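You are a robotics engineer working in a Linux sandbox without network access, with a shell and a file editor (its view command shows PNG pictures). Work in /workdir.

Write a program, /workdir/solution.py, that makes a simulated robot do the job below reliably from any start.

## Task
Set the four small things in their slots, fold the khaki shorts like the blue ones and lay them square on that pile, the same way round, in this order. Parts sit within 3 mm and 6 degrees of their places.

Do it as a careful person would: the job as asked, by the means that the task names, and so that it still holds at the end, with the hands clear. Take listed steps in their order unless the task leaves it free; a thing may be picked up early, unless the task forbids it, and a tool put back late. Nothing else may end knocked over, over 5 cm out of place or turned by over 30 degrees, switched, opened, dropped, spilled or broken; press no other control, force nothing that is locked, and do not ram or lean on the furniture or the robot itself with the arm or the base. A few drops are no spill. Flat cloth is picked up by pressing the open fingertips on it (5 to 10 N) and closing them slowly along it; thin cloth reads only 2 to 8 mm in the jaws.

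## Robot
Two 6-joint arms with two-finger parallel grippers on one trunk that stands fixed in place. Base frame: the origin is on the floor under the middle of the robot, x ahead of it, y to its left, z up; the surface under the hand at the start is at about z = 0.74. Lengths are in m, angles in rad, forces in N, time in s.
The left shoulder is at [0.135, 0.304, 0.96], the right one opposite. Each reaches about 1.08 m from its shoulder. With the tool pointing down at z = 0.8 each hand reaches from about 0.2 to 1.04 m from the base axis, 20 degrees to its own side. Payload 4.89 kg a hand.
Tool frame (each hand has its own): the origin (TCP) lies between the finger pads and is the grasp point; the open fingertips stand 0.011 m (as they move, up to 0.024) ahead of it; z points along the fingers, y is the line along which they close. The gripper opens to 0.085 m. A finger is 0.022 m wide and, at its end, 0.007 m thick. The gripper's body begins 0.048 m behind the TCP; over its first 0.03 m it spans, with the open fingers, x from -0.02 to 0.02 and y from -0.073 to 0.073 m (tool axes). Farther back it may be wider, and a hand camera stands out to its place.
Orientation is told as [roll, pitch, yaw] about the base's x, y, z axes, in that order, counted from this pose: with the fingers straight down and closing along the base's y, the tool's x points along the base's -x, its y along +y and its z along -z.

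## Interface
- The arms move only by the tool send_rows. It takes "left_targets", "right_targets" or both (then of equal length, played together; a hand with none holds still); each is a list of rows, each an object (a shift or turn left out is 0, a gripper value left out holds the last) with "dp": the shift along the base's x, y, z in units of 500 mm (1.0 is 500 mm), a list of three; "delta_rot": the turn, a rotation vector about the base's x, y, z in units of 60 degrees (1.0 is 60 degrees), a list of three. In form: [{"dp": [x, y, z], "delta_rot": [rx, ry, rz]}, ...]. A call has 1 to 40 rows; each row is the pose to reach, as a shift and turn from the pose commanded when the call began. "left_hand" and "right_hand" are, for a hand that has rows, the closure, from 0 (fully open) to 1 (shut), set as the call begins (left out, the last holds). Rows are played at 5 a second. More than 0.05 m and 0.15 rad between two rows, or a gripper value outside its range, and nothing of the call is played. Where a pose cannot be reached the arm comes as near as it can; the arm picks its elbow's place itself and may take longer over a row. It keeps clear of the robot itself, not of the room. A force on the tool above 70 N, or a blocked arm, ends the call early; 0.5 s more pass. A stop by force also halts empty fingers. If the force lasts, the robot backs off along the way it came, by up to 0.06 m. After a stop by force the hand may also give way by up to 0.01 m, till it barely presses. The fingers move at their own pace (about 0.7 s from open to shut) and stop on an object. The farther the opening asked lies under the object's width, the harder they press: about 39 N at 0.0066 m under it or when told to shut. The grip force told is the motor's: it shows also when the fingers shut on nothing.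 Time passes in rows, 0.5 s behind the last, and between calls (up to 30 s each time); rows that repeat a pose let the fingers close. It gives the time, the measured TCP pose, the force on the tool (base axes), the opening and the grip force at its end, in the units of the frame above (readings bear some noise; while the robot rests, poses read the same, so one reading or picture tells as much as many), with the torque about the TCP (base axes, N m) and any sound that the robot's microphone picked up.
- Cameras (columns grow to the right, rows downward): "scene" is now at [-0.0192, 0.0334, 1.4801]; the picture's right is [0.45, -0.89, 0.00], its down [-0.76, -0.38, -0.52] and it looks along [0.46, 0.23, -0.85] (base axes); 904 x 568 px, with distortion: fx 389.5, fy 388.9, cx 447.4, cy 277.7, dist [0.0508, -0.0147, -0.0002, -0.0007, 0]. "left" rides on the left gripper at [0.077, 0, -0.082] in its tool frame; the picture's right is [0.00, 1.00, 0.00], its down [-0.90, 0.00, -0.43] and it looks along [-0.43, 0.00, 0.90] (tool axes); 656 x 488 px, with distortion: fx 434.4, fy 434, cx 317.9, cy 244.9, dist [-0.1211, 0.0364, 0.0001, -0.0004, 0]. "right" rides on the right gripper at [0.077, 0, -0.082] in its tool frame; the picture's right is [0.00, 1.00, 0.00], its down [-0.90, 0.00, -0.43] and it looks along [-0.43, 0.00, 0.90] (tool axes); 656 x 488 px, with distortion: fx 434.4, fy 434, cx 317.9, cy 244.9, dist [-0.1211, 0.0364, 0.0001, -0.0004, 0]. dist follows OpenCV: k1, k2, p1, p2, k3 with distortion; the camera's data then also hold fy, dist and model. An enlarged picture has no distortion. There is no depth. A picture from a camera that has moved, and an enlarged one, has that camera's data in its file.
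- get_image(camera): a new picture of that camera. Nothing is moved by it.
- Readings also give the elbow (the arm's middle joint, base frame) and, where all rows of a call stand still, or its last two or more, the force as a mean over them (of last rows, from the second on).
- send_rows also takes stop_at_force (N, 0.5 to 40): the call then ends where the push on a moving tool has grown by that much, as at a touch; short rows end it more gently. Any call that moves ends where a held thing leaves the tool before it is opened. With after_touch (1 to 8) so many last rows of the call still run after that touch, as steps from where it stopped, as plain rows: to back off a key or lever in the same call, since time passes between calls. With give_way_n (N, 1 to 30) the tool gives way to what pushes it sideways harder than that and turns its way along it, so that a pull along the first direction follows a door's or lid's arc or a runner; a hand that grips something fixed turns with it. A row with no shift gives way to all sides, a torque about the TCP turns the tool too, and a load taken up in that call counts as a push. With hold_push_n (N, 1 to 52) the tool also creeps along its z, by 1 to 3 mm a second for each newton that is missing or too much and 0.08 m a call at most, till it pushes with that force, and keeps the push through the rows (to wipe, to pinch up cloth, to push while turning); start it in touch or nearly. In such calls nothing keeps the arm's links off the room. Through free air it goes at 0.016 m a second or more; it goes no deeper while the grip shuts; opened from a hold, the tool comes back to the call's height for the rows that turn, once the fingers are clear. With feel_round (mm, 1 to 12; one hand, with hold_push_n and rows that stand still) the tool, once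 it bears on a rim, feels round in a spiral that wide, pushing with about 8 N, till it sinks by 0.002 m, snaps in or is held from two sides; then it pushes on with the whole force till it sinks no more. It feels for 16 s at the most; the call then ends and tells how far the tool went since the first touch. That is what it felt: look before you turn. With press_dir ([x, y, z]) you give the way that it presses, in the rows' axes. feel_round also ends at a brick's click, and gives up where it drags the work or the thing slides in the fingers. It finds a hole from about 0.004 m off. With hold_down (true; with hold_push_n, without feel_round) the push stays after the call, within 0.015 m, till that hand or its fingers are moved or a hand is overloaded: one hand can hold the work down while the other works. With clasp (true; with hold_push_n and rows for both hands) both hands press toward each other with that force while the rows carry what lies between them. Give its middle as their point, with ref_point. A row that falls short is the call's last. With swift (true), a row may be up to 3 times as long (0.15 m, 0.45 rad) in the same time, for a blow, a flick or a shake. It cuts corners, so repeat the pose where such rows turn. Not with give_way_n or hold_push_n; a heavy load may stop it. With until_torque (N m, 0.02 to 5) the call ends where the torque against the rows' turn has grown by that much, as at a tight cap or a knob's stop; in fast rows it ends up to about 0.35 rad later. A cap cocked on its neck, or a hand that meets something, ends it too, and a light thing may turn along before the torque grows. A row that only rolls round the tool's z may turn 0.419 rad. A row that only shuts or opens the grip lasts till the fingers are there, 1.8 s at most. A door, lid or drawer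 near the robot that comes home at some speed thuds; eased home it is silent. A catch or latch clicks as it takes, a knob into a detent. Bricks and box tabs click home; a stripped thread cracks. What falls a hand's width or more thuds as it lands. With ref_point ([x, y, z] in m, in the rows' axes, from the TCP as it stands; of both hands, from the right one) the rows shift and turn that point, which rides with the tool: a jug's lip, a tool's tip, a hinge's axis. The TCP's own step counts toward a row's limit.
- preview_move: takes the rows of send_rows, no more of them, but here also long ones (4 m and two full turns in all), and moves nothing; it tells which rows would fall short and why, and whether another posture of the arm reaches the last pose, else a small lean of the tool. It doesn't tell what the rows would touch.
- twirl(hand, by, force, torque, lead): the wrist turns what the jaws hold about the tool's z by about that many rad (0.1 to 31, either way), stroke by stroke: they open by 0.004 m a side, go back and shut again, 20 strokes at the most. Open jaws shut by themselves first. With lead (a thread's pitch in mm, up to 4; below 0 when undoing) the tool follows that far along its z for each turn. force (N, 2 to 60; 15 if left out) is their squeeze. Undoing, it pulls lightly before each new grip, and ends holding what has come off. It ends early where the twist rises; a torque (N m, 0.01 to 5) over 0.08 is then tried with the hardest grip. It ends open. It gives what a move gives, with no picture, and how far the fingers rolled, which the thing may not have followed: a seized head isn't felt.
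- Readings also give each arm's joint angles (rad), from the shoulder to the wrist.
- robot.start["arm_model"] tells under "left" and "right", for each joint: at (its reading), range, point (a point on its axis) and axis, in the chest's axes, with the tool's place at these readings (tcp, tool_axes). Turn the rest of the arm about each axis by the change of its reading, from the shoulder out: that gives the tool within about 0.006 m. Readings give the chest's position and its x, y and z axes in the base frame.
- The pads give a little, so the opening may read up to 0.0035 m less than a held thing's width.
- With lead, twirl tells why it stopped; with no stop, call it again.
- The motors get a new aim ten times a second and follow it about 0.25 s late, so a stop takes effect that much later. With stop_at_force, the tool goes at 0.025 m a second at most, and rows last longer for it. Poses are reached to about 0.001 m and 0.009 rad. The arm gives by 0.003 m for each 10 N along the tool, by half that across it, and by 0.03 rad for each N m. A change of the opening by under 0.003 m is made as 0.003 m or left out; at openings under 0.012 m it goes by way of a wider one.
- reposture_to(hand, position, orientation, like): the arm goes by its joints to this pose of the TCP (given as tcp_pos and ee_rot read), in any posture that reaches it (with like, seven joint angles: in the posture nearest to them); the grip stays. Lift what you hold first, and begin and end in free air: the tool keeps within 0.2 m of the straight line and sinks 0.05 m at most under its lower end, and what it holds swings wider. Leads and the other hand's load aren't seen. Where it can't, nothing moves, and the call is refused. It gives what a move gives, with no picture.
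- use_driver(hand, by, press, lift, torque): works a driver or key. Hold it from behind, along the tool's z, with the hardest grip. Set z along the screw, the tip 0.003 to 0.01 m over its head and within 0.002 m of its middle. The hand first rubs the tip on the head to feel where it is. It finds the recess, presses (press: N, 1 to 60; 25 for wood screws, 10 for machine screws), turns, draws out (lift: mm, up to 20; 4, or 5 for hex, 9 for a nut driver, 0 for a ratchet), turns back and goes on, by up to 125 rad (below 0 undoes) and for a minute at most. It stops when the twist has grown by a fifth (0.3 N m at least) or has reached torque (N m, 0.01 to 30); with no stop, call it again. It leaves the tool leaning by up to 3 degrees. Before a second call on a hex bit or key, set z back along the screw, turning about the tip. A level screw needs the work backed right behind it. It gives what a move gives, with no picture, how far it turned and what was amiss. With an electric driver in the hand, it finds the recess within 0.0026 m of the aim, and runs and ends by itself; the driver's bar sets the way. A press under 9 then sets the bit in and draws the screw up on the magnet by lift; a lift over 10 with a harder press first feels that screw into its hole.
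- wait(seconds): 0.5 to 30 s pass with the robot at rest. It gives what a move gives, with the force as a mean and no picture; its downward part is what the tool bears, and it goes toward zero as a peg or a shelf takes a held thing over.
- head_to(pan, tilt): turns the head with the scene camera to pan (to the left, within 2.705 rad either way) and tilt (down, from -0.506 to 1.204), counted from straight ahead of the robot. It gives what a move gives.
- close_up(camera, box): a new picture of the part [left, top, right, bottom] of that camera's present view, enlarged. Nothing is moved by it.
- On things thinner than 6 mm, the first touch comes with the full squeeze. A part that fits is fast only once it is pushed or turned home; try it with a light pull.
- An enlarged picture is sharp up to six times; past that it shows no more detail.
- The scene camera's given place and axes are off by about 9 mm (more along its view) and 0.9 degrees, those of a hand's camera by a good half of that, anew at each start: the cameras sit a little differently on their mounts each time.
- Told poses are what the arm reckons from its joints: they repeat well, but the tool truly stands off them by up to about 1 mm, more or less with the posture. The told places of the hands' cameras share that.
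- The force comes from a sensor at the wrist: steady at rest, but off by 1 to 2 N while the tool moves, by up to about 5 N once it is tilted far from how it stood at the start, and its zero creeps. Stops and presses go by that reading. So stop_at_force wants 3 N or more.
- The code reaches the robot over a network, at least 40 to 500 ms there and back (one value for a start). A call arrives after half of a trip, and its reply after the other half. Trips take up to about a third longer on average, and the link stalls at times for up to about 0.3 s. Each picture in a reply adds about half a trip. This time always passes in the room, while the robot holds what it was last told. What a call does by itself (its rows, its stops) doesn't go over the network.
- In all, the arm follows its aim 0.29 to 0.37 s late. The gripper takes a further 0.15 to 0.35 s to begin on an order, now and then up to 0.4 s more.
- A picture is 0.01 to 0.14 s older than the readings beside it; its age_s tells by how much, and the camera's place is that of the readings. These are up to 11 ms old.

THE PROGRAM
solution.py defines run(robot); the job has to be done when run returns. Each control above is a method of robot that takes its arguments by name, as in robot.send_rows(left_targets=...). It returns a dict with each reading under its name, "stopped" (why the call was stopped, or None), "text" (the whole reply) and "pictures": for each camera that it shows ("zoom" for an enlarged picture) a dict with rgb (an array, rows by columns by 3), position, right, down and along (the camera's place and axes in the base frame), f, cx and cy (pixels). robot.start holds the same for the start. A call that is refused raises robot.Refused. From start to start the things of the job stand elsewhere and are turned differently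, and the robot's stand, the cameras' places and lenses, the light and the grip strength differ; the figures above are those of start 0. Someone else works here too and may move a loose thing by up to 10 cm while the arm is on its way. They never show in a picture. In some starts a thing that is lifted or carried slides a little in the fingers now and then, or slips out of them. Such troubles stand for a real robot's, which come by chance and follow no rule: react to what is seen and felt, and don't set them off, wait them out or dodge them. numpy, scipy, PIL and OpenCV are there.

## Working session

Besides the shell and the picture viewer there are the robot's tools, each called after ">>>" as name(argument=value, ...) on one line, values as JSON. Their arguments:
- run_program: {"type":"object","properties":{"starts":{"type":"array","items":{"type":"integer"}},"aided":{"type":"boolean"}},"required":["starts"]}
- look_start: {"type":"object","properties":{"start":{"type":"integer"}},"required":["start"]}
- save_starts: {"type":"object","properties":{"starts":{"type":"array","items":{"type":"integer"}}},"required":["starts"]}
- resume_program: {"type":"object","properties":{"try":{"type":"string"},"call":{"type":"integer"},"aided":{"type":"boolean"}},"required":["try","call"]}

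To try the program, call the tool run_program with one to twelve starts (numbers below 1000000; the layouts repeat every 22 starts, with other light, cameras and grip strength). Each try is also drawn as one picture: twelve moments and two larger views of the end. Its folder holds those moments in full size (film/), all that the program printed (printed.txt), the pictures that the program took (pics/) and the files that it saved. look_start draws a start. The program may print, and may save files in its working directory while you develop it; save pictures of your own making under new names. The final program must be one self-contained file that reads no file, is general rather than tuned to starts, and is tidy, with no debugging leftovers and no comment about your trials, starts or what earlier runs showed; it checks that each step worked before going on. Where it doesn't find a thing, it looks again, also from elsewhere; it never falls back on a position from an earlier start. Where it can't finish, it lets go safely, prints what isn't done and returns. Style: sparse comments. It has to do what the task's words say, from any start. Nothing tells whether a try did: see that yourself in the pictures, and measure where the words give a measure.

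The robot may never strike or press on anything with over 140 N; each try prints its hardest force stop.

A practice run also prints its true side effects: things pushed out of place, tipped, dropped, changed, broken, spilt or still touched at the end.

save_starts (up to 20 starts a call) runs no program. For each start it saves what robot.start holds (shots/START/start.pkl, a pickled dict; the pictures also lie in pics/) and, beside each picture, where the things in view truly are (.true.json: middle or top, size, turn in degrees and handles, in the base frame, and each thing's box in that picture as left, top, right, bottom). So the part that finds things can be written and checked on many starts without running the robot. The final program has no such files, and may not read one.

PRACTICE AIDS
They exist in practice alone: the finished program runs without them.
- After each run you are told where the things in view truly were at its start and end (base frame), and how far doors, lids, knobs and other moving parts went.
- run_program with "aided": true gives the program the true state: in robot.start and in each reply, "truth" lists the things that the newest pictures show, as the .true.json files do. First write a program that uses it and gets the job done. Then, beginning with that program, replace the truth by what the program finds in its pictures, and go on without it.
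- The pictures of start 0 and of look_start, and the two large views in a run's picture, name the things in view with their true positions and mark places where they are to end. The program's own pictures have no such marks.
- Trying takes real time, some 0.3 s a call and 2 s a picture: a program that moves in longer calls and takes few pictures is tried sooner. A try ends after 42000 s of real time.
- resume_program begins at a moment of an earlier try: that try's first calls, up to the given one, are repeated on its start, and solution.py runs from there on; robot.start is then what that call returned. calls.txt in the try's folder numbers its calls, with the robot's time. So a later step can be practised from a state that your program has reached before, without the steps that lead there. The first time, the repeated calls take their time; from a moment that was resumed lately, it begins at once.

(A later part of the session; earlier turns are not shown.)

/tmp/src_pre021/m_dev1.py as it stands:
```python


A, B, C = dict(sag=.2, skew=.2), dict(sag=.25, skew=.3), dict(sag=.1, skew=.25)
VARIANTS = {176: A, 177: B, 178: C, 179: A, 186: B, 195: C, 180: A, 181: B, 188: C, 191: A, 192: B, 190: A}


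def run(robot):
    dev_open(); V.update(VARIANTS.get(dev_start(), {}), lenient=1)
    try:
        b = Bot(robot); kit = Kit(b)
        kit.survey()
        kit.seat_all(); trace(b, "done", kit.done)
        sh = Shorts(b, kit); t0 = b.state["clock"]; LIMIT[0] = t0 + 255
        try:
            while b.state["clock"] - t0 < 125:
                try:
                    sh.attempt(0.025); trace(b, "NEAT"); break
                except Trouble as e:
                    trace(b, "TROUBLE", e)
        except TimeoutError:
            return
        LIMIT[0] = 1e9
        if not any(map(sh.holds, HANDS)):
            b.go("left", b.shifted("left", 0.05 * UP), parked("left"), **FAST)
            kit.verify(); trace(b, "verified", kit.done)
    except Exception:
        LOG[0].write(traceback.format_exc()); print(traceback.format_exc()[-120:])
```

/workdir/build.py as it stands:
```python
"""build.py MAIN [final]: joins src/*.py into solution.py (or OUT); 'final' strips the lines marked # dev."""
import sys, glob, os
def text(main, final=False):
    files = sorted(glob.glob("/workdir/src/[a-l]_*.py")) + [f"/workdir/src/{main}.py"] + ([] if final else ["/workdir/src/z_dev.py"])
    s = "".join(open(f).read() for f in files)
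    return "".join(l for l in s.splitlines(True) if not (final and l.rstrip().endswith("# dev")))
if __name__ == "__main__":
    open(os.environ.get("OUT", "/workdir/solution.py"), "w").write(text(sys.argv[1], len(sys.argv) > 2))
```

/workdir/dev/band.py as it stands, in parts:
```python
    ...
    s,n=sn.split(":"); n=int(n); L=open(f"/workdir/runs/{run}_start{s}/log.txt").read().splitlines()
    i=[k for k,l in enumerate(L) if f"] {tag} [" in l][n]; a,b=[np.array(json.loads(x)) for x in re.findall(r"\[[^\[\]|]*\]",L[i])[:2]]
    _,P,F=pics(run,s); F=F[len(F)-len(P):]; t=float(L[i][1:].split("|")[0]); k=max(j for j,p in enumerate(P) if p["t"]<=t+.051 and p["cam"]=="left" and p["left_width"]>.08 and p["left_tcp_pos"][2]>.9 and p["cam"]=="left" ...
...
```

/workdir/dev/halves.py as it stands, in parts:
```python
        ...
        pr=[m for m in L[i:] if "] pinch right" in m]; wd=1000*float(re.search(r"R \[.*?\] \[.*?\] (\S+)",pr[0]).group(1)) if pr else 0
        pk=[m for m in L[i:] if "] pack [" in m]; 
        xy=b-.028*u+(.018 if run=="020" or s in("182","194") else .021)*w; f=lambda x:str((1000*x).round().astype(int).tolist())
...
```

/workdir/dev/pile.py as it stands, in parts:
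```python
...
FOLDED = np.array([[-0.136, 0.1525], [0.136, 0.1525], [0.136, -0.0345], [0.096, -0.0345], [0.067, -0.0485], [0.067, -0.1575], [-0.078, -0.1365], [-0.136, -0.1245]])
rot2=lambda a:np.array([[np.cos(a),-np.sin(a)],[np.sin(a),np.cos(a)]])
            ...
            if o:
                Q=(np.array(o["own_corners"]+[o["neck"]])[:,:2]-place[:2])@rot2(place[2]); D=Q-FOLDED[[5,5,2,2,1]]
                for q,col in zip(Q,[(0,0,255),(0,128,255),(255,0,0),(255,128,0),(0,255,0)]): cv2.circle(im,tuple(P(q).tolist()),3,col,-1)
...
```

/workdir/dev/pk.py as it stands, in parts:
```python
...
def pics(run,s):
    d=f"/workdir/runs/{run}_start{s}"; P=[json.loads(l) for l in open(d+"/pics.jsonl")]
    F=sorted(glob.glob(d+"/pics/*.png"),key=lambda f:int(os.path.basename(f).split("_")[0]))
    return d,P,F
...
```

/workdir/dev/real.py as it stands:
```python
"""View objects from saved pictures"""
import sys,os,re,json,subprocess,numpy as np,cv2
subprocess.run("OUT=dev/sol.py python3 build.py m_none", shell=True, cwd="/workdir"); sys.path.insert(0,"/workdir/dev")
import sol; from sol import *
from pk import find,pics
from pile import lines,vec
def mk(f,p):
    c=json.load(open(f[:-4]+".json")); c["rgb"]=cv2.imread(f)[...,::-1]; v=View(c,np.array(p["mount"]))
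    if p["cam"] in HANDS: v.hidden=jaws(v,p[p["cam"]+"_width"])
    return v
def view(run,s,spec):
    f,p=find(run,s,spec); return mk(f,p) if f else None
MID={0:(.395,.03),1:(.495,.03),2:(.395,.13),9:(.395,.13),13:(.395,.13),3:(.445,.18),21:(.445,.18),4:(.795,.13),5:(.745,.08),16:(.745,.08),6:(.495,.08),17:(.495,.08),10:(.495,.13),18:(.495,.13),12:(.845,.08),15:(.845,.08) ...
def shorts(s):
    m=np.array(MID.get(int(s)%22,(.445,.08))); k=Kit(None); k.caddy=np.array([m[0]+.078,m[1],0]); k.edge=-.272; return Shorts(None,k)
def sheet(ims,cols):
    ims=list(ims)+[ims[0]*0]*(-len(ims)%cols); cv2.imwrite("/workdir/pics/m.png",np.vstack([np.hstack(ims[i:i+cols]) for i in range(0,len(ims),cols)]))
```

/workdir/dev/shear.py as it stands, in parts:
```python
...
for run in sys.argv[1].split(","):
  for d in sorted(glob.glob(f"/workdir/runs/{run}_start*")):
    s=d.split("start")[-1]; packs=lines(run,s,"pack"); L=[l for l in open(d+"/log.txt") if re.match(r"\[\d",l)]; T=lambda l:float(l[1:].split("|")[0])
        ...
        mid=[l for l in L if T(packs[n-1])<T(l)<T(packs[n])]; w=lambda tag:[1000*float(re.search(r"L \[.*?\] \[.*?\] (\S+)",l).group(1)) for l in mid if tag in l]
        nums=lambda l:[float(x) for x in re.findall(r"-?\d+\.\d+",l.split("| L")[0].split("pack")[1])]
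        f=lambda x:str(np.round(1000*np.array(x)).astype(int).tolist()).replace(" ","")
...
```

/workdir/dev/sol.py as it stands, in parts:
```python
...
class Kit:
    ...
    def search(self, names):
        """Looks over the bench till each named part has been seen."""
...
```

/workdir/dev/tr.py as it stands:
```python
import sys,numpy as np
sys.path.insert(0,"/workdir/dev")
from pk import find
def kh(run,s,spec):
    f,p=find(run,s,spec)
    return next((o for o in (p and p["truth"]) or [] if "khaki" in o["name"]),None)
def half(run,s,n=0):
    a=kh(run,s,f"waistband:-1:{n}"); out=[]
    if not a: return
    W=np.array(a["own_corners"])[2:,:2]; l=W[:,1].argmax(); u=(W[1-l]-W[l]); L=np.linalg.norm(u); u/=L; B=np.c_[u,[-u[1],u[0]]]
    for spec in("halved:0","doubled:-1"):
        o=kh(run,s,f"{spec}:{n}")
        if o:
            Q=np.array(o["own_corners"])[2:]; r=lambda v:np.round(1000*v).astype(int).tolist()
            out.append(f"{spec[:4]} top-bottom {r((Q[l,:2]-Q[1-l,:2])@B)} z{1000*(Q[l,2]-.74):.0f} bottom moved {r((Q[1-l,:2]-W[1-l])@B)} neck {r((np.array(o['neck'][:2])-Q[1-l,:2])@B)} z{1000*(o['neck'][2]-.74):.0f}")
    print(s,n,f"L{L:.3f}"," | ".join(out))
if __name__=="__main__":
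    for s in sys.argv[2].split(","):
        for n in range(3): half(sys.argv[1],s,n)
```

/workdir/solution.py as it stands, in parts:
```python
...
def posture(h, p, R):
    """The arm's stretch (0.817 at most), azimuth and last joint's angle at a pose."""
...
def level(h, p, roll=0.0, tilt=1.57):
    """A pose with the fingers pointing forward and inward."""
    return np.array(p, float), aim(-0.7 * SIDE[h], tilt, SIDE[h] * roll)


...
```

View /workdir/pics/m.png

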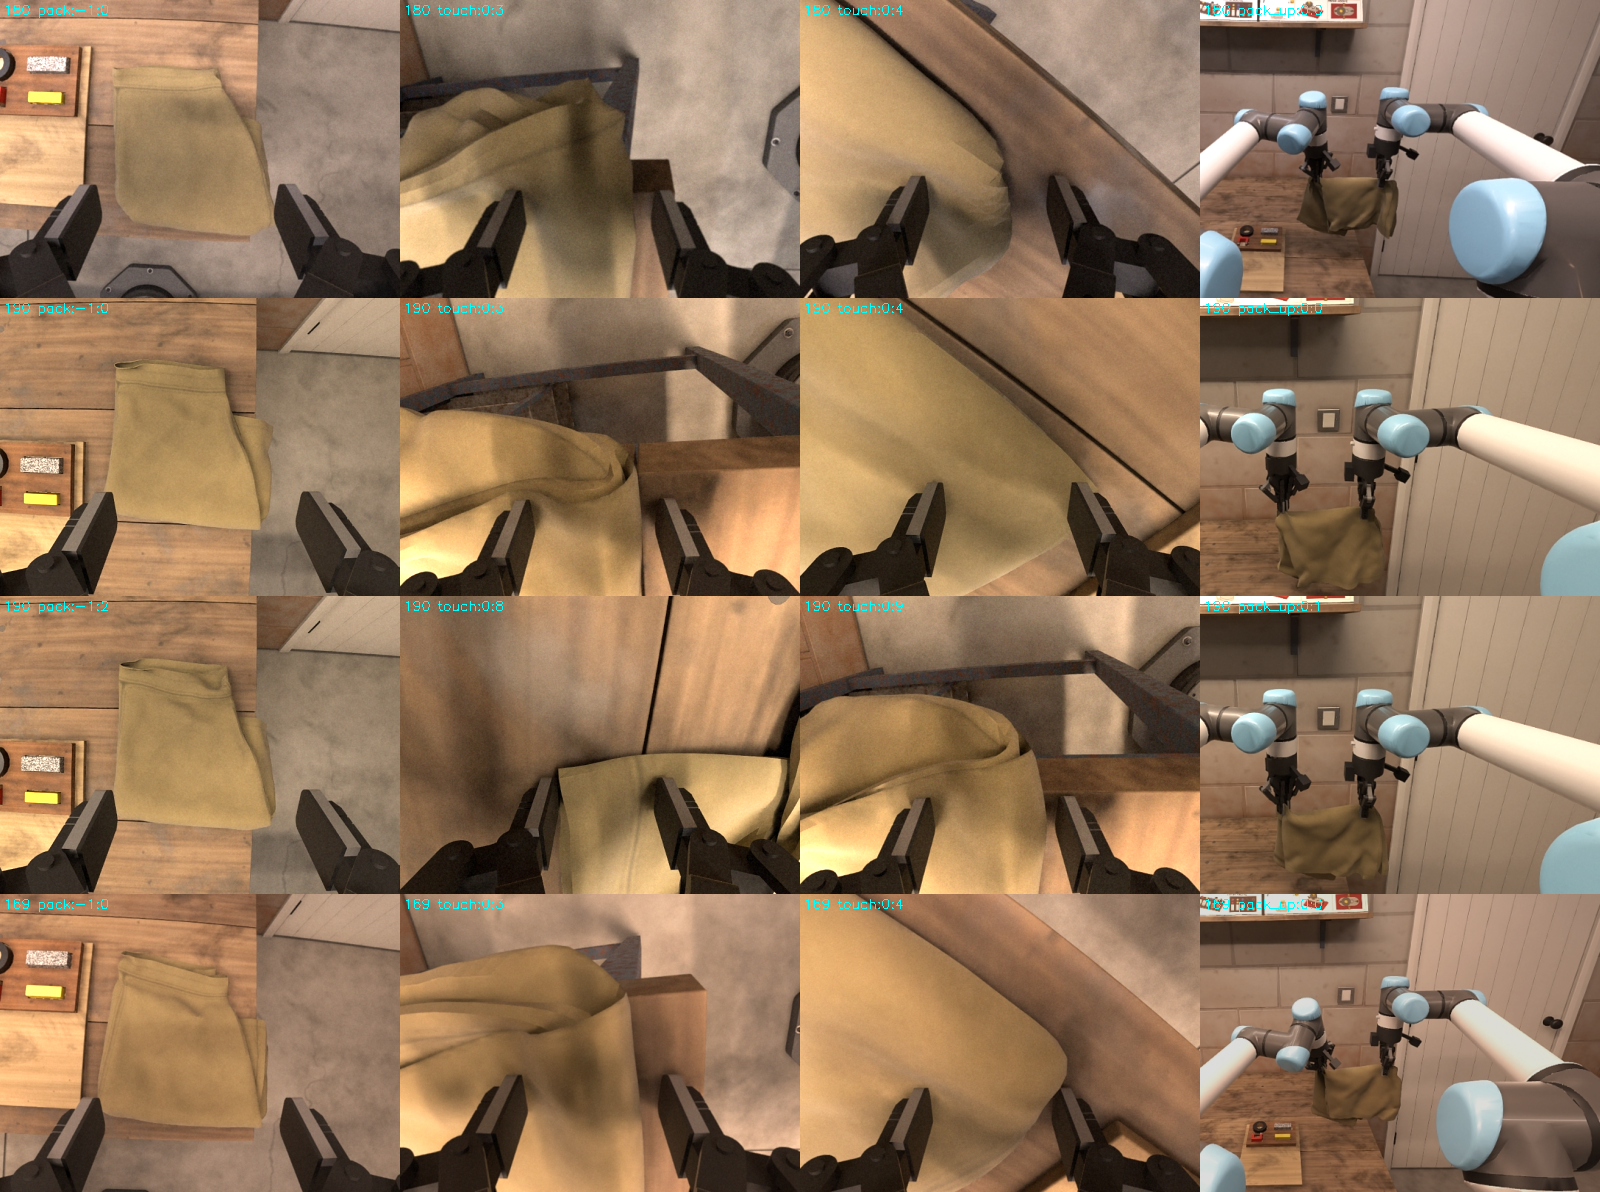

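```bash
cd /workdir; ls runs/020_start176 | head; grep -rn "^VARIANTS\|^ *VARIANTS" runs/020_start176/*.py /tmp/src_pre021/m_dev1.py | cut -c1-400; grep -n "^V = " -A1 /tmp/src_pre021/f_shorts.py | cut -c1-260; for s in 156 165 182 157; do echo == $s; grep -a "found\|hoisted\|\] tip\|took\|swapped\|spread\|TROUBLE\|laid" runs/027_start$s/log.txt | python3 -c "
import sys,re
for l in sys.stdin:
    h=l.split('| L')[0]; h=re.sub(r'\|\d+\]',']',h); m=re.search(r'L (\[.*?\]) \[.*?\] (\S+) R (\[.*?\]) \[.*?\] (\S+)',l)
    import json,numpy as np
    if 'took' in h: h+=' w %.1f %.1f d %.2f'%(1000*float(m[2]),1000*float(m[4]),np.linalg.norm(np.subtract(json.loads(m[1]),json.loads(m[3]))))
    if 'swapped' in h or 'hoisted' in h: h=h[:h.index(']')+6]
    print(h.strip()[:80],end='; ')
"; echo; done
```

```text
calls.txt
film
film.png
log.txt
pics
pics.jsonl
printed.txt
solution.py
runs/020_start176/solution.py:1368:VARIANTS = {176: A, 177: B, 178: C, 179: A, 186: B, 195: C, 180: A, 181: B, 188: C, 191: A, 192: B, 190: A}
/tmp/src_pre021/m_dev1.py:4:VARIANTS = {176: A, 177: B, 178: C, 179: A, 186: B, 195: C, 180: A, 181: B, 188: C, 191: A, 192: B, 190: A}
512:V = dict(short=0.02, back=-0.014, wipe=0.013, wipe2=0.015, stroke=0.06, inset=0.028, edge=0.018, slack=0.002, site=1.01, sag=0.2, skew=0.2, end=0.24, pull=0.03, low=0.05,
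513-         limp=0.5, lengths=np.array([0.22, 0.32]), lenient=0.012)
== 156
[169.1] found left [0.3767, 0.6063] 0.0344 [0.3617, 0.6213]; [182.0] hois; [186.4] tip right [0.7282, 0.0909, 1.31] 1.325; [191.7] took right 1.57  w 9.6 0.0 d 0.36; [198.6] tip right [0.6562, -0.0486, 1.315] 1.31; [207.6] took right 1.57  w 9.6 2.8 d 0.33; [215.3] swap; [218.9] tip left [0.6758, 0.0443, 0.995] 0.97; [224.7] took left 1.43  w 0.0 2.8 d 0.65; [231.1] tip left [0.6666, 0.0484, 0.995] 0.995; [240.1] took left 1.43  w 2.8 2.8 d 0.65; [243.7] spread 0.6486 0.4 -0.0073 0.4245; [260.4] laid 0.5157 0.5404; [349.8] TROUBLE the fold came out untidy; [357.5] found left [0.4689, 0.8943] 0.0782 [0.4488, 1.0155]; [373.7] hois; [377.3] tip right [0.6506, -0.0017, 1.18] 1.155; [386.8] took right 1.57  w 6.0 5.6 d 0.46; [394.7] swap; [398.1] tip left [0.6135, -0.0132, 1.16] 1.14; [406.8] took left 1.57  w 4.0 4.4 d 0.48; [414.1] swap; [417.5] tip right [0.6067, -0.0245, 1.15] 1.12; [426.2] took right 1.57  w 3.6 5.2 d 0.49; [433.7] swap; [437.9] tip left [0.6239, -0.0127, 1.165] 1.12; [444.4] took left 1.57  w 3.2 4.4 d 0.48; [451.7] swap; [455.1] tip right [0.5872, -0.063, 1.145] 1.09; [463.8] took right 1.57  w 3.2 7.2 d 0.50; [472.0] swap; [475.8] tip left [0.5423, 0.0623, 1.18] 1.14; [481.7] took left 1.57  w 6.0 7.6 d 0.47; [489.2] swap; [489.2] TROUBLE the hems weren't found; [499.8] hois; [503.4] tip right [0.6376, 0.0569, 1.17] 1.16; [509.2] took right 1.57  w 5.6 4.0 d 0.47; [516.6] swap; [520.3] tip left [0.6231, 0.0002, 1.145] 1.1; [529.0] took left 1.57  w 3.6 3.6 d 0.50; [536.6] swap; [540.0] tip right [0.6119, -0.0209, 1.145] 1.1; [546.0] took right 1.57  w 3.6 8.0 d 0.49; [553.6] swap; [557.1] tip left [0.5872, 0.0277, 1.15] 1.06; [565.8] took left 1.57  w 4.4 7.6 d 0.49; [573.1]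 swap; [576.5] tip right [0.5804, -0.0098, 1.155] 1.09; [582.5] took right 1.57  w 4.8 3.6 d 0.48; 
== 165
[142.3] found left [0.4124, 0.5848] 0.0388 [0.4124, 0.5848]; [157.1] hois; [162.8] tip right [0.7001, -0.0056, 1.215] 1.2; [169.6] took right 1.57  w 5.2 5.2 d 0.43; [178.2] swap; [182.2] tip left [0.6695, 0.0577, 1.0] 0.97; [187.9] took left 1.43  w 4.1 5.2 d 0.64; [191.7] spread 0.6447 0.42 0.0274 0.4534; [208.1] laid 0.54 0.4908; [305.9] TROUBLE the fold came out untidy; [314.7] found left [0.5204, 0.8592] 0.0764 [0.4829, 0.9778]; [334.2] hois; [338.1] tip right [0.6661, 0.0232, 1.185] 1.14; [344.6] took right 1.57  w 5.2 4.8 d 0.45; [352.5] swap; [356.5] tip left [0.6094, 0.0327, 1.15] 1.11; [362.9] took left 1.57  w 2.4 4.3 d 0.50; [370.5] swap; [374.2] tip right [0.6207, -0.0111, 1.005] 0.97; [380.8] took right 1.43  w 2.8 2.4 d 0.63; [384.6] spread 0.6353 0.15 -0.0312 0.3404; [396.9] tip right [0.6245, -0.0501, 0.99] 0.97; [405.9] took right 1.3  w 2.4 2.8 d 0.65; [413.7] swap; [417.7] tip left [0.6248, 0.0506, 1.025] 0.98; [426.9] took left 1.43  w 3.2 2.8 d 0.62; [430.6] spread 0.6173 0.145 0.0263 0.4111; [442.8] tip left [0.681, -0.0887, 1.005] 0.97; [452.0] took left 1.43  w 4.3 3.2 d 0.65; [455.8] spread 0.6441 0.205 0.1857 0.2653; [464.7] TROUBLE the hems weren't found; [475.6] hois; [479.5] tip left [0.6355, -0.0148, 1.02] 0.97; [485.7] took left 1.43  w 2.4 3.2 d 0.63; [493.6] swap; [497.4] tip right [0.629, 0.0373, 1.015] 0.97; [506.6] took right 1.43  w 2.4 5.2 d 0.62; [510.3] spread 0.6264 0.35 0.0129 0.4259; [526.7] laid 0.54 0.4908; 
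== 182
[152.4] found left [0.4623, 0.5845] 0.0391 [0.4623, 0.5845]; [168.2] hois; [172.3] tip right [0.7402, 0.0533, 1.285] 1.325; [180.3] took right 1.57  w 5.9 1.5 d 0.38; [187.9] swap; [191.7] tip left [0.661, 0.025, 0.95] 0.97; [198.3] took left 1.15  w 0.0 1.5 d 0.69; [205.6] tip left [0.6554, 0.0184, 0.95] 0.95; [214.9] took left 1.15  w 36.3 1.5 d 0.69; [221.2] tip left [0.6598, 0.0042, 0.935] 0.95; [227.3] took left 1.15  w 0.0 1.5 d 0.71; [234.3] tip left [0.6736, -0.0157, 0.95] 0.935; [242.1] took left 1.15  w 0.0 1.5 d 0.69; [248.8] tip left [0.65, 0.0149, 0.945] 0.95; [254.4] took left 1.15  w 0.0 1.5 d 0.69; [257.5] TROUBLE the hanging corner couldn't be caught; [268.5] hois; [272.1] tip left [0.6699, -0.0129, 0.945] 0.97; [278.4] took left 1.15  w 0.0 1.5 d 0.70; [285.4] tip left [0.662, 0.0056, 0.95] 0.945; [293.4] took left 1.15  w 1.5 1.5 d 0.69; [301.2] swap; [305.0] tip right [0.6962, -0.0862, 0.99] 0.97; [311.9] took right 1.3  w 1.9 3.0 d 0.66; [315.6] spread 0.6603 0.41 -0.0398 0.405; [331.3] laid 0.54 0.4907; 
== 157
[195.2] found left [0.4236, 0.6397] 0.0341 [0.4086, 0.6697]; [209.9] hois; [215.3] tip right [0.6213, -0.0225, 1.33] 1.315; [225.6] took right 1.57  w 8.4 1.5 d 0.31; [233.9] swap; [239.1] tip left [0.6172, 0.0463, 1.015] 0.97; [247.7] took left 1.43  w 2.4 1.5 d 0.63; [251.9] spread 0.6268 0.19 0.003 0.251; [266.1] tip left [0.6332, 0.0623, 1.01] 1.005; [273.4] took left 1.43  w 2.0 1.5 d 0.63; [277.7] spread 0.6332 0.195 -0.0026 0.2404; [292.1] tip right [0.6461, -0.0638, 1.005] 0.975; [302.4] took right 1.43  w 2.0 3.3 d 0.64; [310.6] swap; [315.8] tip left [0.5642, 0.0495, 1.0] 0.97; [323.5] took left 1.43  w 3.3 3.5 d 0.64; [327.7] spread 0.6445 0.395 0.0312 0.4135; [343.7] laid 0.4764 0.5762; 
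```

```bash
cd /workdir; sed -n 1365,1367p runs/020_start176/solution.py | cut -c1-300; grep -n "^V = " -A1 runs/021_start194/solution.py | cut -c1-250; cd dev; python3 halves.py 020,021,027 2>&1 | sed 's/seen-true.*len [0-9.]* | held/held/; s/bot moved.*| pinch-bot/pb/' | cut -c1-150; python3 - <<'E'
from real import *
for h in ("left",):
  for x in (.62,.68,.73):
    print(x,[(t,max([z for z in np.arange(1.5,1.85,.005) if posture(h,*level(h,[x,0,z],1.57,t))[0]<.81]+[0]).round(3)) for t in (1.57,1.7,1.8,1.9)])
E
```

```text
A, B, C = dict(sag=.2, skew=.2), dict(sag=.25, skew=.3), dict(sag=.1, skew=.25)
1428:V = dict(short=0.02, back=-0.011, wipe=0.013, wipe2=0.015, stroke=0.06, inset=0.028, edge=0.021, slack=0.002, site=1.01, sag=0.2, skew=0.22, end=0.24, pull=0.038, low=0.05,
1429-         limp=0.5, lengths=np.array([0.22, 0.32]), first="left", thickest=0.0078, deeper=0.003, over=0.02, force=[])
020 176 held top-bot [-10, 11] after [20, 20] pb [1, 20] pinch-top [-19, 0] len 0.201 w 5.2 0.0107 -0.0167 0.0726 
020 177 held top-bot [-16, 4] after [-1, 8] pb [-17, 15] pinch-top [-16, 7] len 0.191 w 6.4 0.0149 -0.0163 0.0713 
020 178 held top-bot [-17, -1] after [-7, 0] pb [-21, 14] pinch-top [-14, 14] len 0.191 w 9.9 0.0263 -0.0213 0.0776 
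020 179 held top-bot [-14, -1] after [5, 7] pb [-12, 16] pinch-top [-17, 9] len 0.195 w 5.1 0.0062 -0.0202 0.0705 
020 180 held top-bot [-26, -1] after [-2, 0] pb [-22, 10] pinch-top [-20, 9] len 0.188 w 10.1 0.0245 -0.0285 0.0646 
020 181 held top-bot [-15, -6] after [-2, -5] pb [-18, 7] pinch-top [-16, 12] len 0.189 w 10.5 0.0244 -0.034 0.0714 F
020 186 held top-bot [-11, -2] after [10, 0] pb [-12, 14] pinch-top [-22, 14] len 0.194 w 4.1 0.0158 -0.0118 0.073 T
020 188 held top-bot [-27, -2] after [-15, -3] pb [-28, 11] pinch-top [-13, 14] len 0.193 w 3.7 0.0107 -0.0339 0.0685 
020 190 held top-bot [-16, 2] after [4, 3] pb [-15, 15] pinch-top [-19, 11] len 0.192 w 4.4 0.0039 -0.0184 0.0681 
020 191 held top-bot [-24, 4] after [-14, 2] pb [-31, 14] pinch-top [-17, 12] len 0.192 w 3.4 0.0096 -0.0243 0.0676 
020 192 held top-bot [-25, 1] after [-14, 5] pb [-31, 16] pinch-top [-18, 11] len 0.190 w 4.4 0.007 -0.0216 0.0679 F
020 195 held top-bot [-18, -3] after [-4, -4] pb [-20, 8] pinch-top [-16, 12] len 0.195 w 4.0 0.0247 -0.0204 0.0739 
021 180 held top-bot [-20, 0] after [-12, 4] pb [-28, 18] pinch-top [-16, 15] len 0.187 w 4.7 0.0084 -0.0132 0.0004 
021 181 held top-bot [-21, 3] after [-11, 7] pb [-27, 23] pinch-top [-16, 16] len 0.185 w 6.3 0.0066 -0.0146 0.0 Tru
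021 182 held top-bot [-16, -6] after [9, -2] pb [-12, 11] pinch-top [-21, 13] len 0.192 w 9.6 0.0253 -0.0704 0.0784 
021 182 held top-bot [-12, -4] after [10, 0] pb [-10, 14] pinch-top [-20, 14] len 0.199 w 10.7 0.0499 -0.0208 0.201 T
021 183 held top-bot [-6, 13] after [19, 17] pb [2, 23] pinch-top [-17, 6] len 0.198 w 9.1 0.0124 -0.0211 0.0 Tru
021 183 held top-bot [8, 0] after [39, 7] pb [10, 17] pinch-top [-29, 9] len 0.196 w 9.1 0.0305 -0.038 0.0 True
021 184 held top-bot [-15, 10] after [4, 16] pb [-13, 22] pinch-top [-17, 6] len 0.194 w 6.9 0.0038 -0.0155 0.0 Tru
021 185 held top-bot [-13, 6] after [11, 15] pb [-10, 22] pinch-top [-21, 7] len 0.195 w 4.4 0.0055 -0.0212 0.0033 
021 188 held top-bot [-40, 25] after [-12, 16] pb [-14, 20] pinch-top [-2, 4] len 0.179 w 10.0 0.0184 -0.0387 0.0 Tru
021 189 held top-bot [-12, 4] after [11, 7] pb [-7, 20] pinch-top [-17, 13] len 0.197 w 7.3 0.0068 -0.0168 0.0045 
021 189 held top-bot [-10, -4] after [24, 4] pb [4, 16] pinch-top [-20, 12] len 0.196 w 9.6 
021 190 held top-bot [-14, 3] after [2, 6] pb [-15, 20] pinch-top [-17, 14] len 0.194 w 4.4 0.0066 -0.0135 0.0104 
021 190 held top-bot [-16, 0] after [20, 3] pb [0, 16] pinch-top [-20, 13] len 0.189 w 5.1 
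021 193 held top-bot [-11, 1] after [5, 4] pb [-13, 20] pinch-top [-18, 16] len 0.195 w 4.7 0.0146 -0.0169 0.001 T
021 194 held top-bot [-12, -1] after [4, 6] pb [-15, 15] pinch-top [-19, 9] len 0.194 w 4.7 0.0055 -0.0189 0.0023 
021 194 held top-bot [-10, 3] after [23, 6] pb [0, 19] pinch-top [-22, 13] len 0.189 w 6.7 
021 197 held top-bot [-9, -3] after [3, 1] pb [-24, 18] pinch-top [-27, 17] len 0.188 w 11.5 0.0272 -0.0279 0.1848 
027 154 held top-bot [-16, 13] after [2, 18] pb [-15, 22] pinch-top [-17, 4] len 0.193 w 5.9 0.0029 -0.0195 0.0 Tru
027 155 held top-bot [-17, 14] after [0, 19] pb [-17, 23] pinch-top [-17, 4] len 0.190 w 6.9 0.0087 -0.0238 0.0 Tru
027 155 held top-bot [-22, 2] after [-14, 9] pb [-23, 22] pinch-top [-10, 13] len 0.193 w 6.9 0.0134 -0.0275 0.0 Tru
027 156 held top-bot [-12, 7] after [10, 12] pb [-12, 23] pinch-top [-22, 11] len 0.192 w 7.6 0.0156 -0.0182 0.0 Tru
027 157 held top-bot [-15, 7] after [4, 12] pb [-13, 22] pinch-top [-16, 10] len 0.193 w 4.8 0.0071 -0.0092 0.0069 
027 164 held top-bot [-17, 13] after [-8, 16] pb [-23, 20] pinch-top [-15, 4] len 0.192 w 4.4 0.0063 -0.0099 0.003 T
027 165 held top-bot [-13, 12] after [-3, 16] pb [-17, 22] pinch-top [-14, 6] len 0.193 w 7.1 0.0085 -0.0132 0.0 Tru
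027 165 held top-bot [-8, 8] after [2, 17] pb [-14, 21] pinch-top [-16, 4] len 0.199 w 8.0 
027 169 held top-bot [-22, 0] after [-23, 6] pb [-22, 19] pinch-top [1, 13] len 0.196 w 4.5 0.0054 -0.0126 0.0112 
027 174 held top-bot [-15, 10] after [-4, 14] pb [-19, 21] pinch-top [-15, 7] len 0.194 w 6.4 0.004 -0.0134 0.0013 T
027 180 held top-bot [-22, 4] after [-4, 18] pb [-20, 17] pinch-top [-16, -1] len 0.188 w 4.7 0.0133 -0.0219 0.0 Fal
027 182 held top-bot [-11, 14] after [14, 17] pb [-8, 19] pinch-top [-23, 2] len 0.195 w 6.3 0.0097 -0.0087 0.001 T
027 190 held top-bot [-16, 9] after [-5, 11] pb [-20, 21] pinch-top [-16, 10] len 0.187 w 4.4 0.0078 -0.0129 0.0 Fal
027 190 held top-bot [-14, 4] after [-12, 8] pb [-22, 22] pinch-top [-10, 14] len 0.194 w 4.8 0.0068 -0.016 0.0025 F
027 197 held top-bot [-11, 6] after [-5, 8] pb [-18, 23] pinch-top [-14, 15] len 0.189 w 8.4 0.0172 -0.0267 0.0 Tru
0.62 [(1.57, np.float64(1.74)), (1.7, np.float64(1.76)), (1.8, np.float64(1.77)), (1.9, np.float64(1.775))]
0.68 [(1.57, np.float64(1.7)), (1.7, np.float64(1.72)), (1.8, np.float64(1.73)), (1.9, np.float64(1.735))]
0.73 [(1.57, np.float64(1.665)), (1.7, np.float64(1.68)), (1.8, np.float64(1.69)), (1.9, np.float64(1.69))]
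```

```bash
cd /workdir/dev; cat > hang.py <<'E'
"""hang.py RUNS: true corners at 'over site' and 'legs' in the site frame against the pack's size"""
from pile import *
from pk import find
import glob
from tr import kh
out=[]
for run in sys.argv[1].split(","):
  for d in sorted(glob.glob(f"/workdir/runs/{run}_start*")):
    s=d.split("start")[-1]; L=[l for l in open(d+"/log.txt") if re.match(r"\[\d",l)]; T=lambda l:float(l[1:].split("|")[0])
    P=[json.loads(l) for l in open(d+"/pics.jsonl")]
    def tru(t):
        c=[x for p in P if abs(p["t"]-t)<1.2 and p["t"]>=t-.06 for x in p["truth"] or [] if "khaki" in x["name"]]; return np.array(c[0]["own_corners"]) if c else None
    V=lambda l:[np.array(json.loads(x)) for x in re.findall(r"\[[^\[\]|]*\]",l)]
    for i,l in enumerate(L):
        if "] over site" not in l: continue
        yaw=float(l.split("] ",2)[2].split()[0]); lg=next((m for m in L[i:] if "] legs" in m),None); pk=[m for m in L[i:] if "] pack [" in m][:2]
        if not lg or not pk: continue
        A,B=tru(T(l)),tru(T(lg)); lp=V(lg.split("| L")[1])[0]; corner=lp[:2]-rot2(yaw)@[-.11,-.018]
        f=lambda x:str(np.round(1000*np.array(x)).astype(int).tolist()).replace(" ","")
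        loc=lambda X:None if X is None else np.c_[(X[:2,:2]-corner)@rot2(yaw),X[:2,2]-.74]
        nums=lambda l:[float(x) for x in re.findall(r"-?\d+\.\d+",l.split("| L")[0].split("pack")[1])]
        a,b=loc(A),loc(B)
        if a is None or b is None: continue
        o=np.argsort(b[:,2]); n=[nums(m) for m in pk]; post=n[1] if len(n)>1 and n[1][1]>.7 and T(pk[1])-T(pk[0])<80 else [np.nan]*8
        if n[0][3]>.009: continue
        hp=V(l.split("| L")[1])[0]; x0=((hp[:2]-corner)@rot2(yaw))[0]; a[:,0]-=x0
        K=(np.array(n[0][:2])+rot2(n[0][2])@FOLDED[0]-corner)@rot2(yaw)
        print(run,s,"F" if yaw==0 else " ","hang",f(a[o]).ljust(34),"legs",f(b[o,:2]).ljust(24),"K",f(K).ljust(9),"yaw %.2f"%(n[0][2]-yaw),"size",f(n[0][4:6]),"post",np.round(1000*np.array(post[4:7])))
E
python3 hang.py 020,021,027
```

```text
020 176   hang [[-83,-283,29],[14,-283,26]]       legs [[188,-302],[219,-305]]  K [0,-17]   yaw 0.02 size [7,-1] post [ 2. 13. 12.]
020 177   hang [[-47,-284,4],[23,-311,28]]        legs [[193,-308],[181,-309]]  K [9,-2]    yaw -0.05 size [4,19] post [ 2. 29. 22.]
020 179   hang [[-11,-228,14],[25,-249,34]]       legs [[211,-257],[199,-278]]  K [13,14]   yaw -0.05 size [8,-19] post [  6. -11.   5.]
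020 181 F hang [[49,-204,44],[0,-132,26]]         legs [[144,-285],[206,-242]]  K [17,19]   yaw -0.09 size [13,4] post [ 9. 13. 25.]
020 186   hang [[-21,-285,24],[-53,-261,14]]      legs [[187,-305],[193,-286]]  K [17,10]   yaw -0.07 size [8,2] post [ 4.  4. 17.]
020 188 F hang [[19,-223,55],[-38,-212,25]]       legs [[128,-318],[161,-283]]  K [4,3]     yaw -0.05 size [14,-2] post [ 4. 27. 20.]
020 190 F hang [[-41,-236,28],[10,-261,33]]       legs [[196,-257],[196,-289]]  K [14,13]   yaw -0.07 size [7,-20] post [nan nan nan]
020 191 F hang [[-10,-116,16],[35,-171,54]]       legs [[212,-204],[182,-277]]  K [18,16]   yaw -0.10 size [11,-14] post [11.  6. 11.]
020 192 F hang [[-35,-172,14],[14,-190,41]]       legs [[203,-271],[175,-294]]  K [5,7]     yaw -0.05 size [1,-16] post [nan nan nan]
020 195   hang [[-66,-277,21],[-10,-322,47]]      legs [[182,-290],[149,-329]]  K [7,6]     yaw -0.06 size [14,26] post [10. 22. 24.]
021 180 F hang [[49,-221,50],[6,-202,26]]         legs [[179,-301],[200,-280]]  K [11,-5]   yaw -0.04 size [10,-66] post [-10.   2.   9.]
021 181 F hang [[-12,-189,31],[16,-195,55]]       legs [[197,-279],[183,-291]]  K [10,-4]   yaw -0.02 size [7,-68] post [ 4. 14. 12.]
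021 183   hang [[-11,-237,54],[-53,-249,39]]      legs [[188,-267],[168,-282]]  K [14,11]   yaw -0.07 size [17,-18] post [15. -1. 10.]
021 184   hang [[-43,-279,23],[2,-271,40]]        legs [[186,-306],[193,-285]]  K [6,-2]    yaw -0.01 size [6,-5] post [ 4. -2.  3.]
021 185   hang [[-59,-273,28],[-1,-259,30]]       legs [[183,-290],[205,-276]]  K [13,8]    yaw -0.05 size [10,-11] post [4. 5. 8.]
021 188 F hang [[-26,-179,40],[98,-161,92]]       legs [[170,-248],[190,-160]]  K [20,1]    yaw -0.02 size [21,-64] post [nan nan nan]
021 189   hang [[-48,-239,20],[-3,-257,29]]       legs [[200,-270],[192,-283]]  K [21,16]   yaw -0.09 size [8,-17] post [  2. -13.   5.]
021 190 F hang [[-45,-252,20],[-8,-268,33]]       legs [[178,-256],[176,-287]]  K [6,-8]    yaw -0.02 size [7,-82] post [ 4. 24. 18.]
021 193   hang [[-50,-230,35],[8,-245,46]]        legs [[189,-265],[185,-289]]  K [12,7]    yaw -0.04 size [18,-6] post [12. 13. 14.]
021 194   hang [[-40,-222,13],[10,-244,34]]       legs [[216,-261],[198,-283]]  K [17,10]   yaw -0.04 size [9,-20] post [ -3. -19.   1.]
021 197   hang [[1,-111,1],[-10,-271,39]]         legs [[263,-169],[158,-317]]  K [27,26]   yaw -0.14 size [16,31] post [nan nan nan]
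027 154   hang [[-32,-280,28],[26,-269,35]]       legs [[182,-296],[203,-276]]  K [15,6]    yaw -0.06 size [4,-10] post [11. -4.  8.]
027 155   hang [[58,-255,40],[8,-288,25]]         legs [[204,-277],[178,-310]]  K [12,3]    yaw -0.04 size [8,3] post [ 5. 18. 13.]
027 155   hang [[-37,-252,29],[-16,-245,44]]      legs [[182,-299],[180,-281]]  K [21,11]   yaw -0.08 size [18,-10] post [20. -3. 14.]
027 156   hang [[-46,-278,30],[5,-250,34]]        legs [[171,-314],[197,-293]]  K [14,-2]   yaw -0.07 size [9,19] post [ 8. 29. 24.]
027 157   hang [[-44,-286,22],[8,-274,33]]        legs [[184,-309],[200,-302]]  K [6,0]     yaw -0.02 size [8,8] post [ 3. 11.  8.]
027 164   hang [[-46,-250,16],[8,-244,36]]        legs [[198,-285],[195,-281]]  K [16,13]   yaw -0.05 size [9,-6] post [5. 3. 5.]
027 165   hang [[-47,-272,45],[15,-273,30]]       legs [[169,-303],[205,-295]]  K [3,-8]    yaw -0.00 size [6,1] post [-1. 16. 11.]
027 169 F hang [[-25,-183,25],[24,-149,51]]       legs [[177,-246],[189,-257]]  K [26,15]   yaw -0.12 size [10,-48] post [-4. 13. 14.]
027 174   hang [[-40,-237,31],[9,-261,35]]        legs [[185,-273],[187,-288]]  K [15,8]    yaw -0.07 size [6,-9] post [ 1. -1.  4.]
027 180 F hang [[-48,-265,43],[54,-262,50]]       legs [[134,-263],[168,-289]]  K [-2,-21]  yaw 0.03 size [20,-78] post [-2. 35. 26.]
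027 182   hang [[-51,-271,35],[-12,-267,27]]      legs [[171,-300],[200,-301]]  K [2,-4]    yaw -0.01 size [10,9] post [-2. 11. 13.]
027 190 F hang [[-47,-241,23],[11,-248,33]]       legs [[179,-261],[180,-290]]  K [15,8]    yaw -0.06 size [5,-67] post [ 7. 26. 18.]
027 190 F hang [[-10,-268,34],[-54,-250,28]]      legs [[168,-288],[169,-257]]  K [11,-3]   yaw -0.04 size [10,-78] post [ 7. 17. 10.]
027 197   hang [[-46,-256,27],[6,-235,44]]        legs [[182,-302],[176,-314]]  K [9,-5]    yaw -0.02 size [17,20] post [18. 25. 23.]
```

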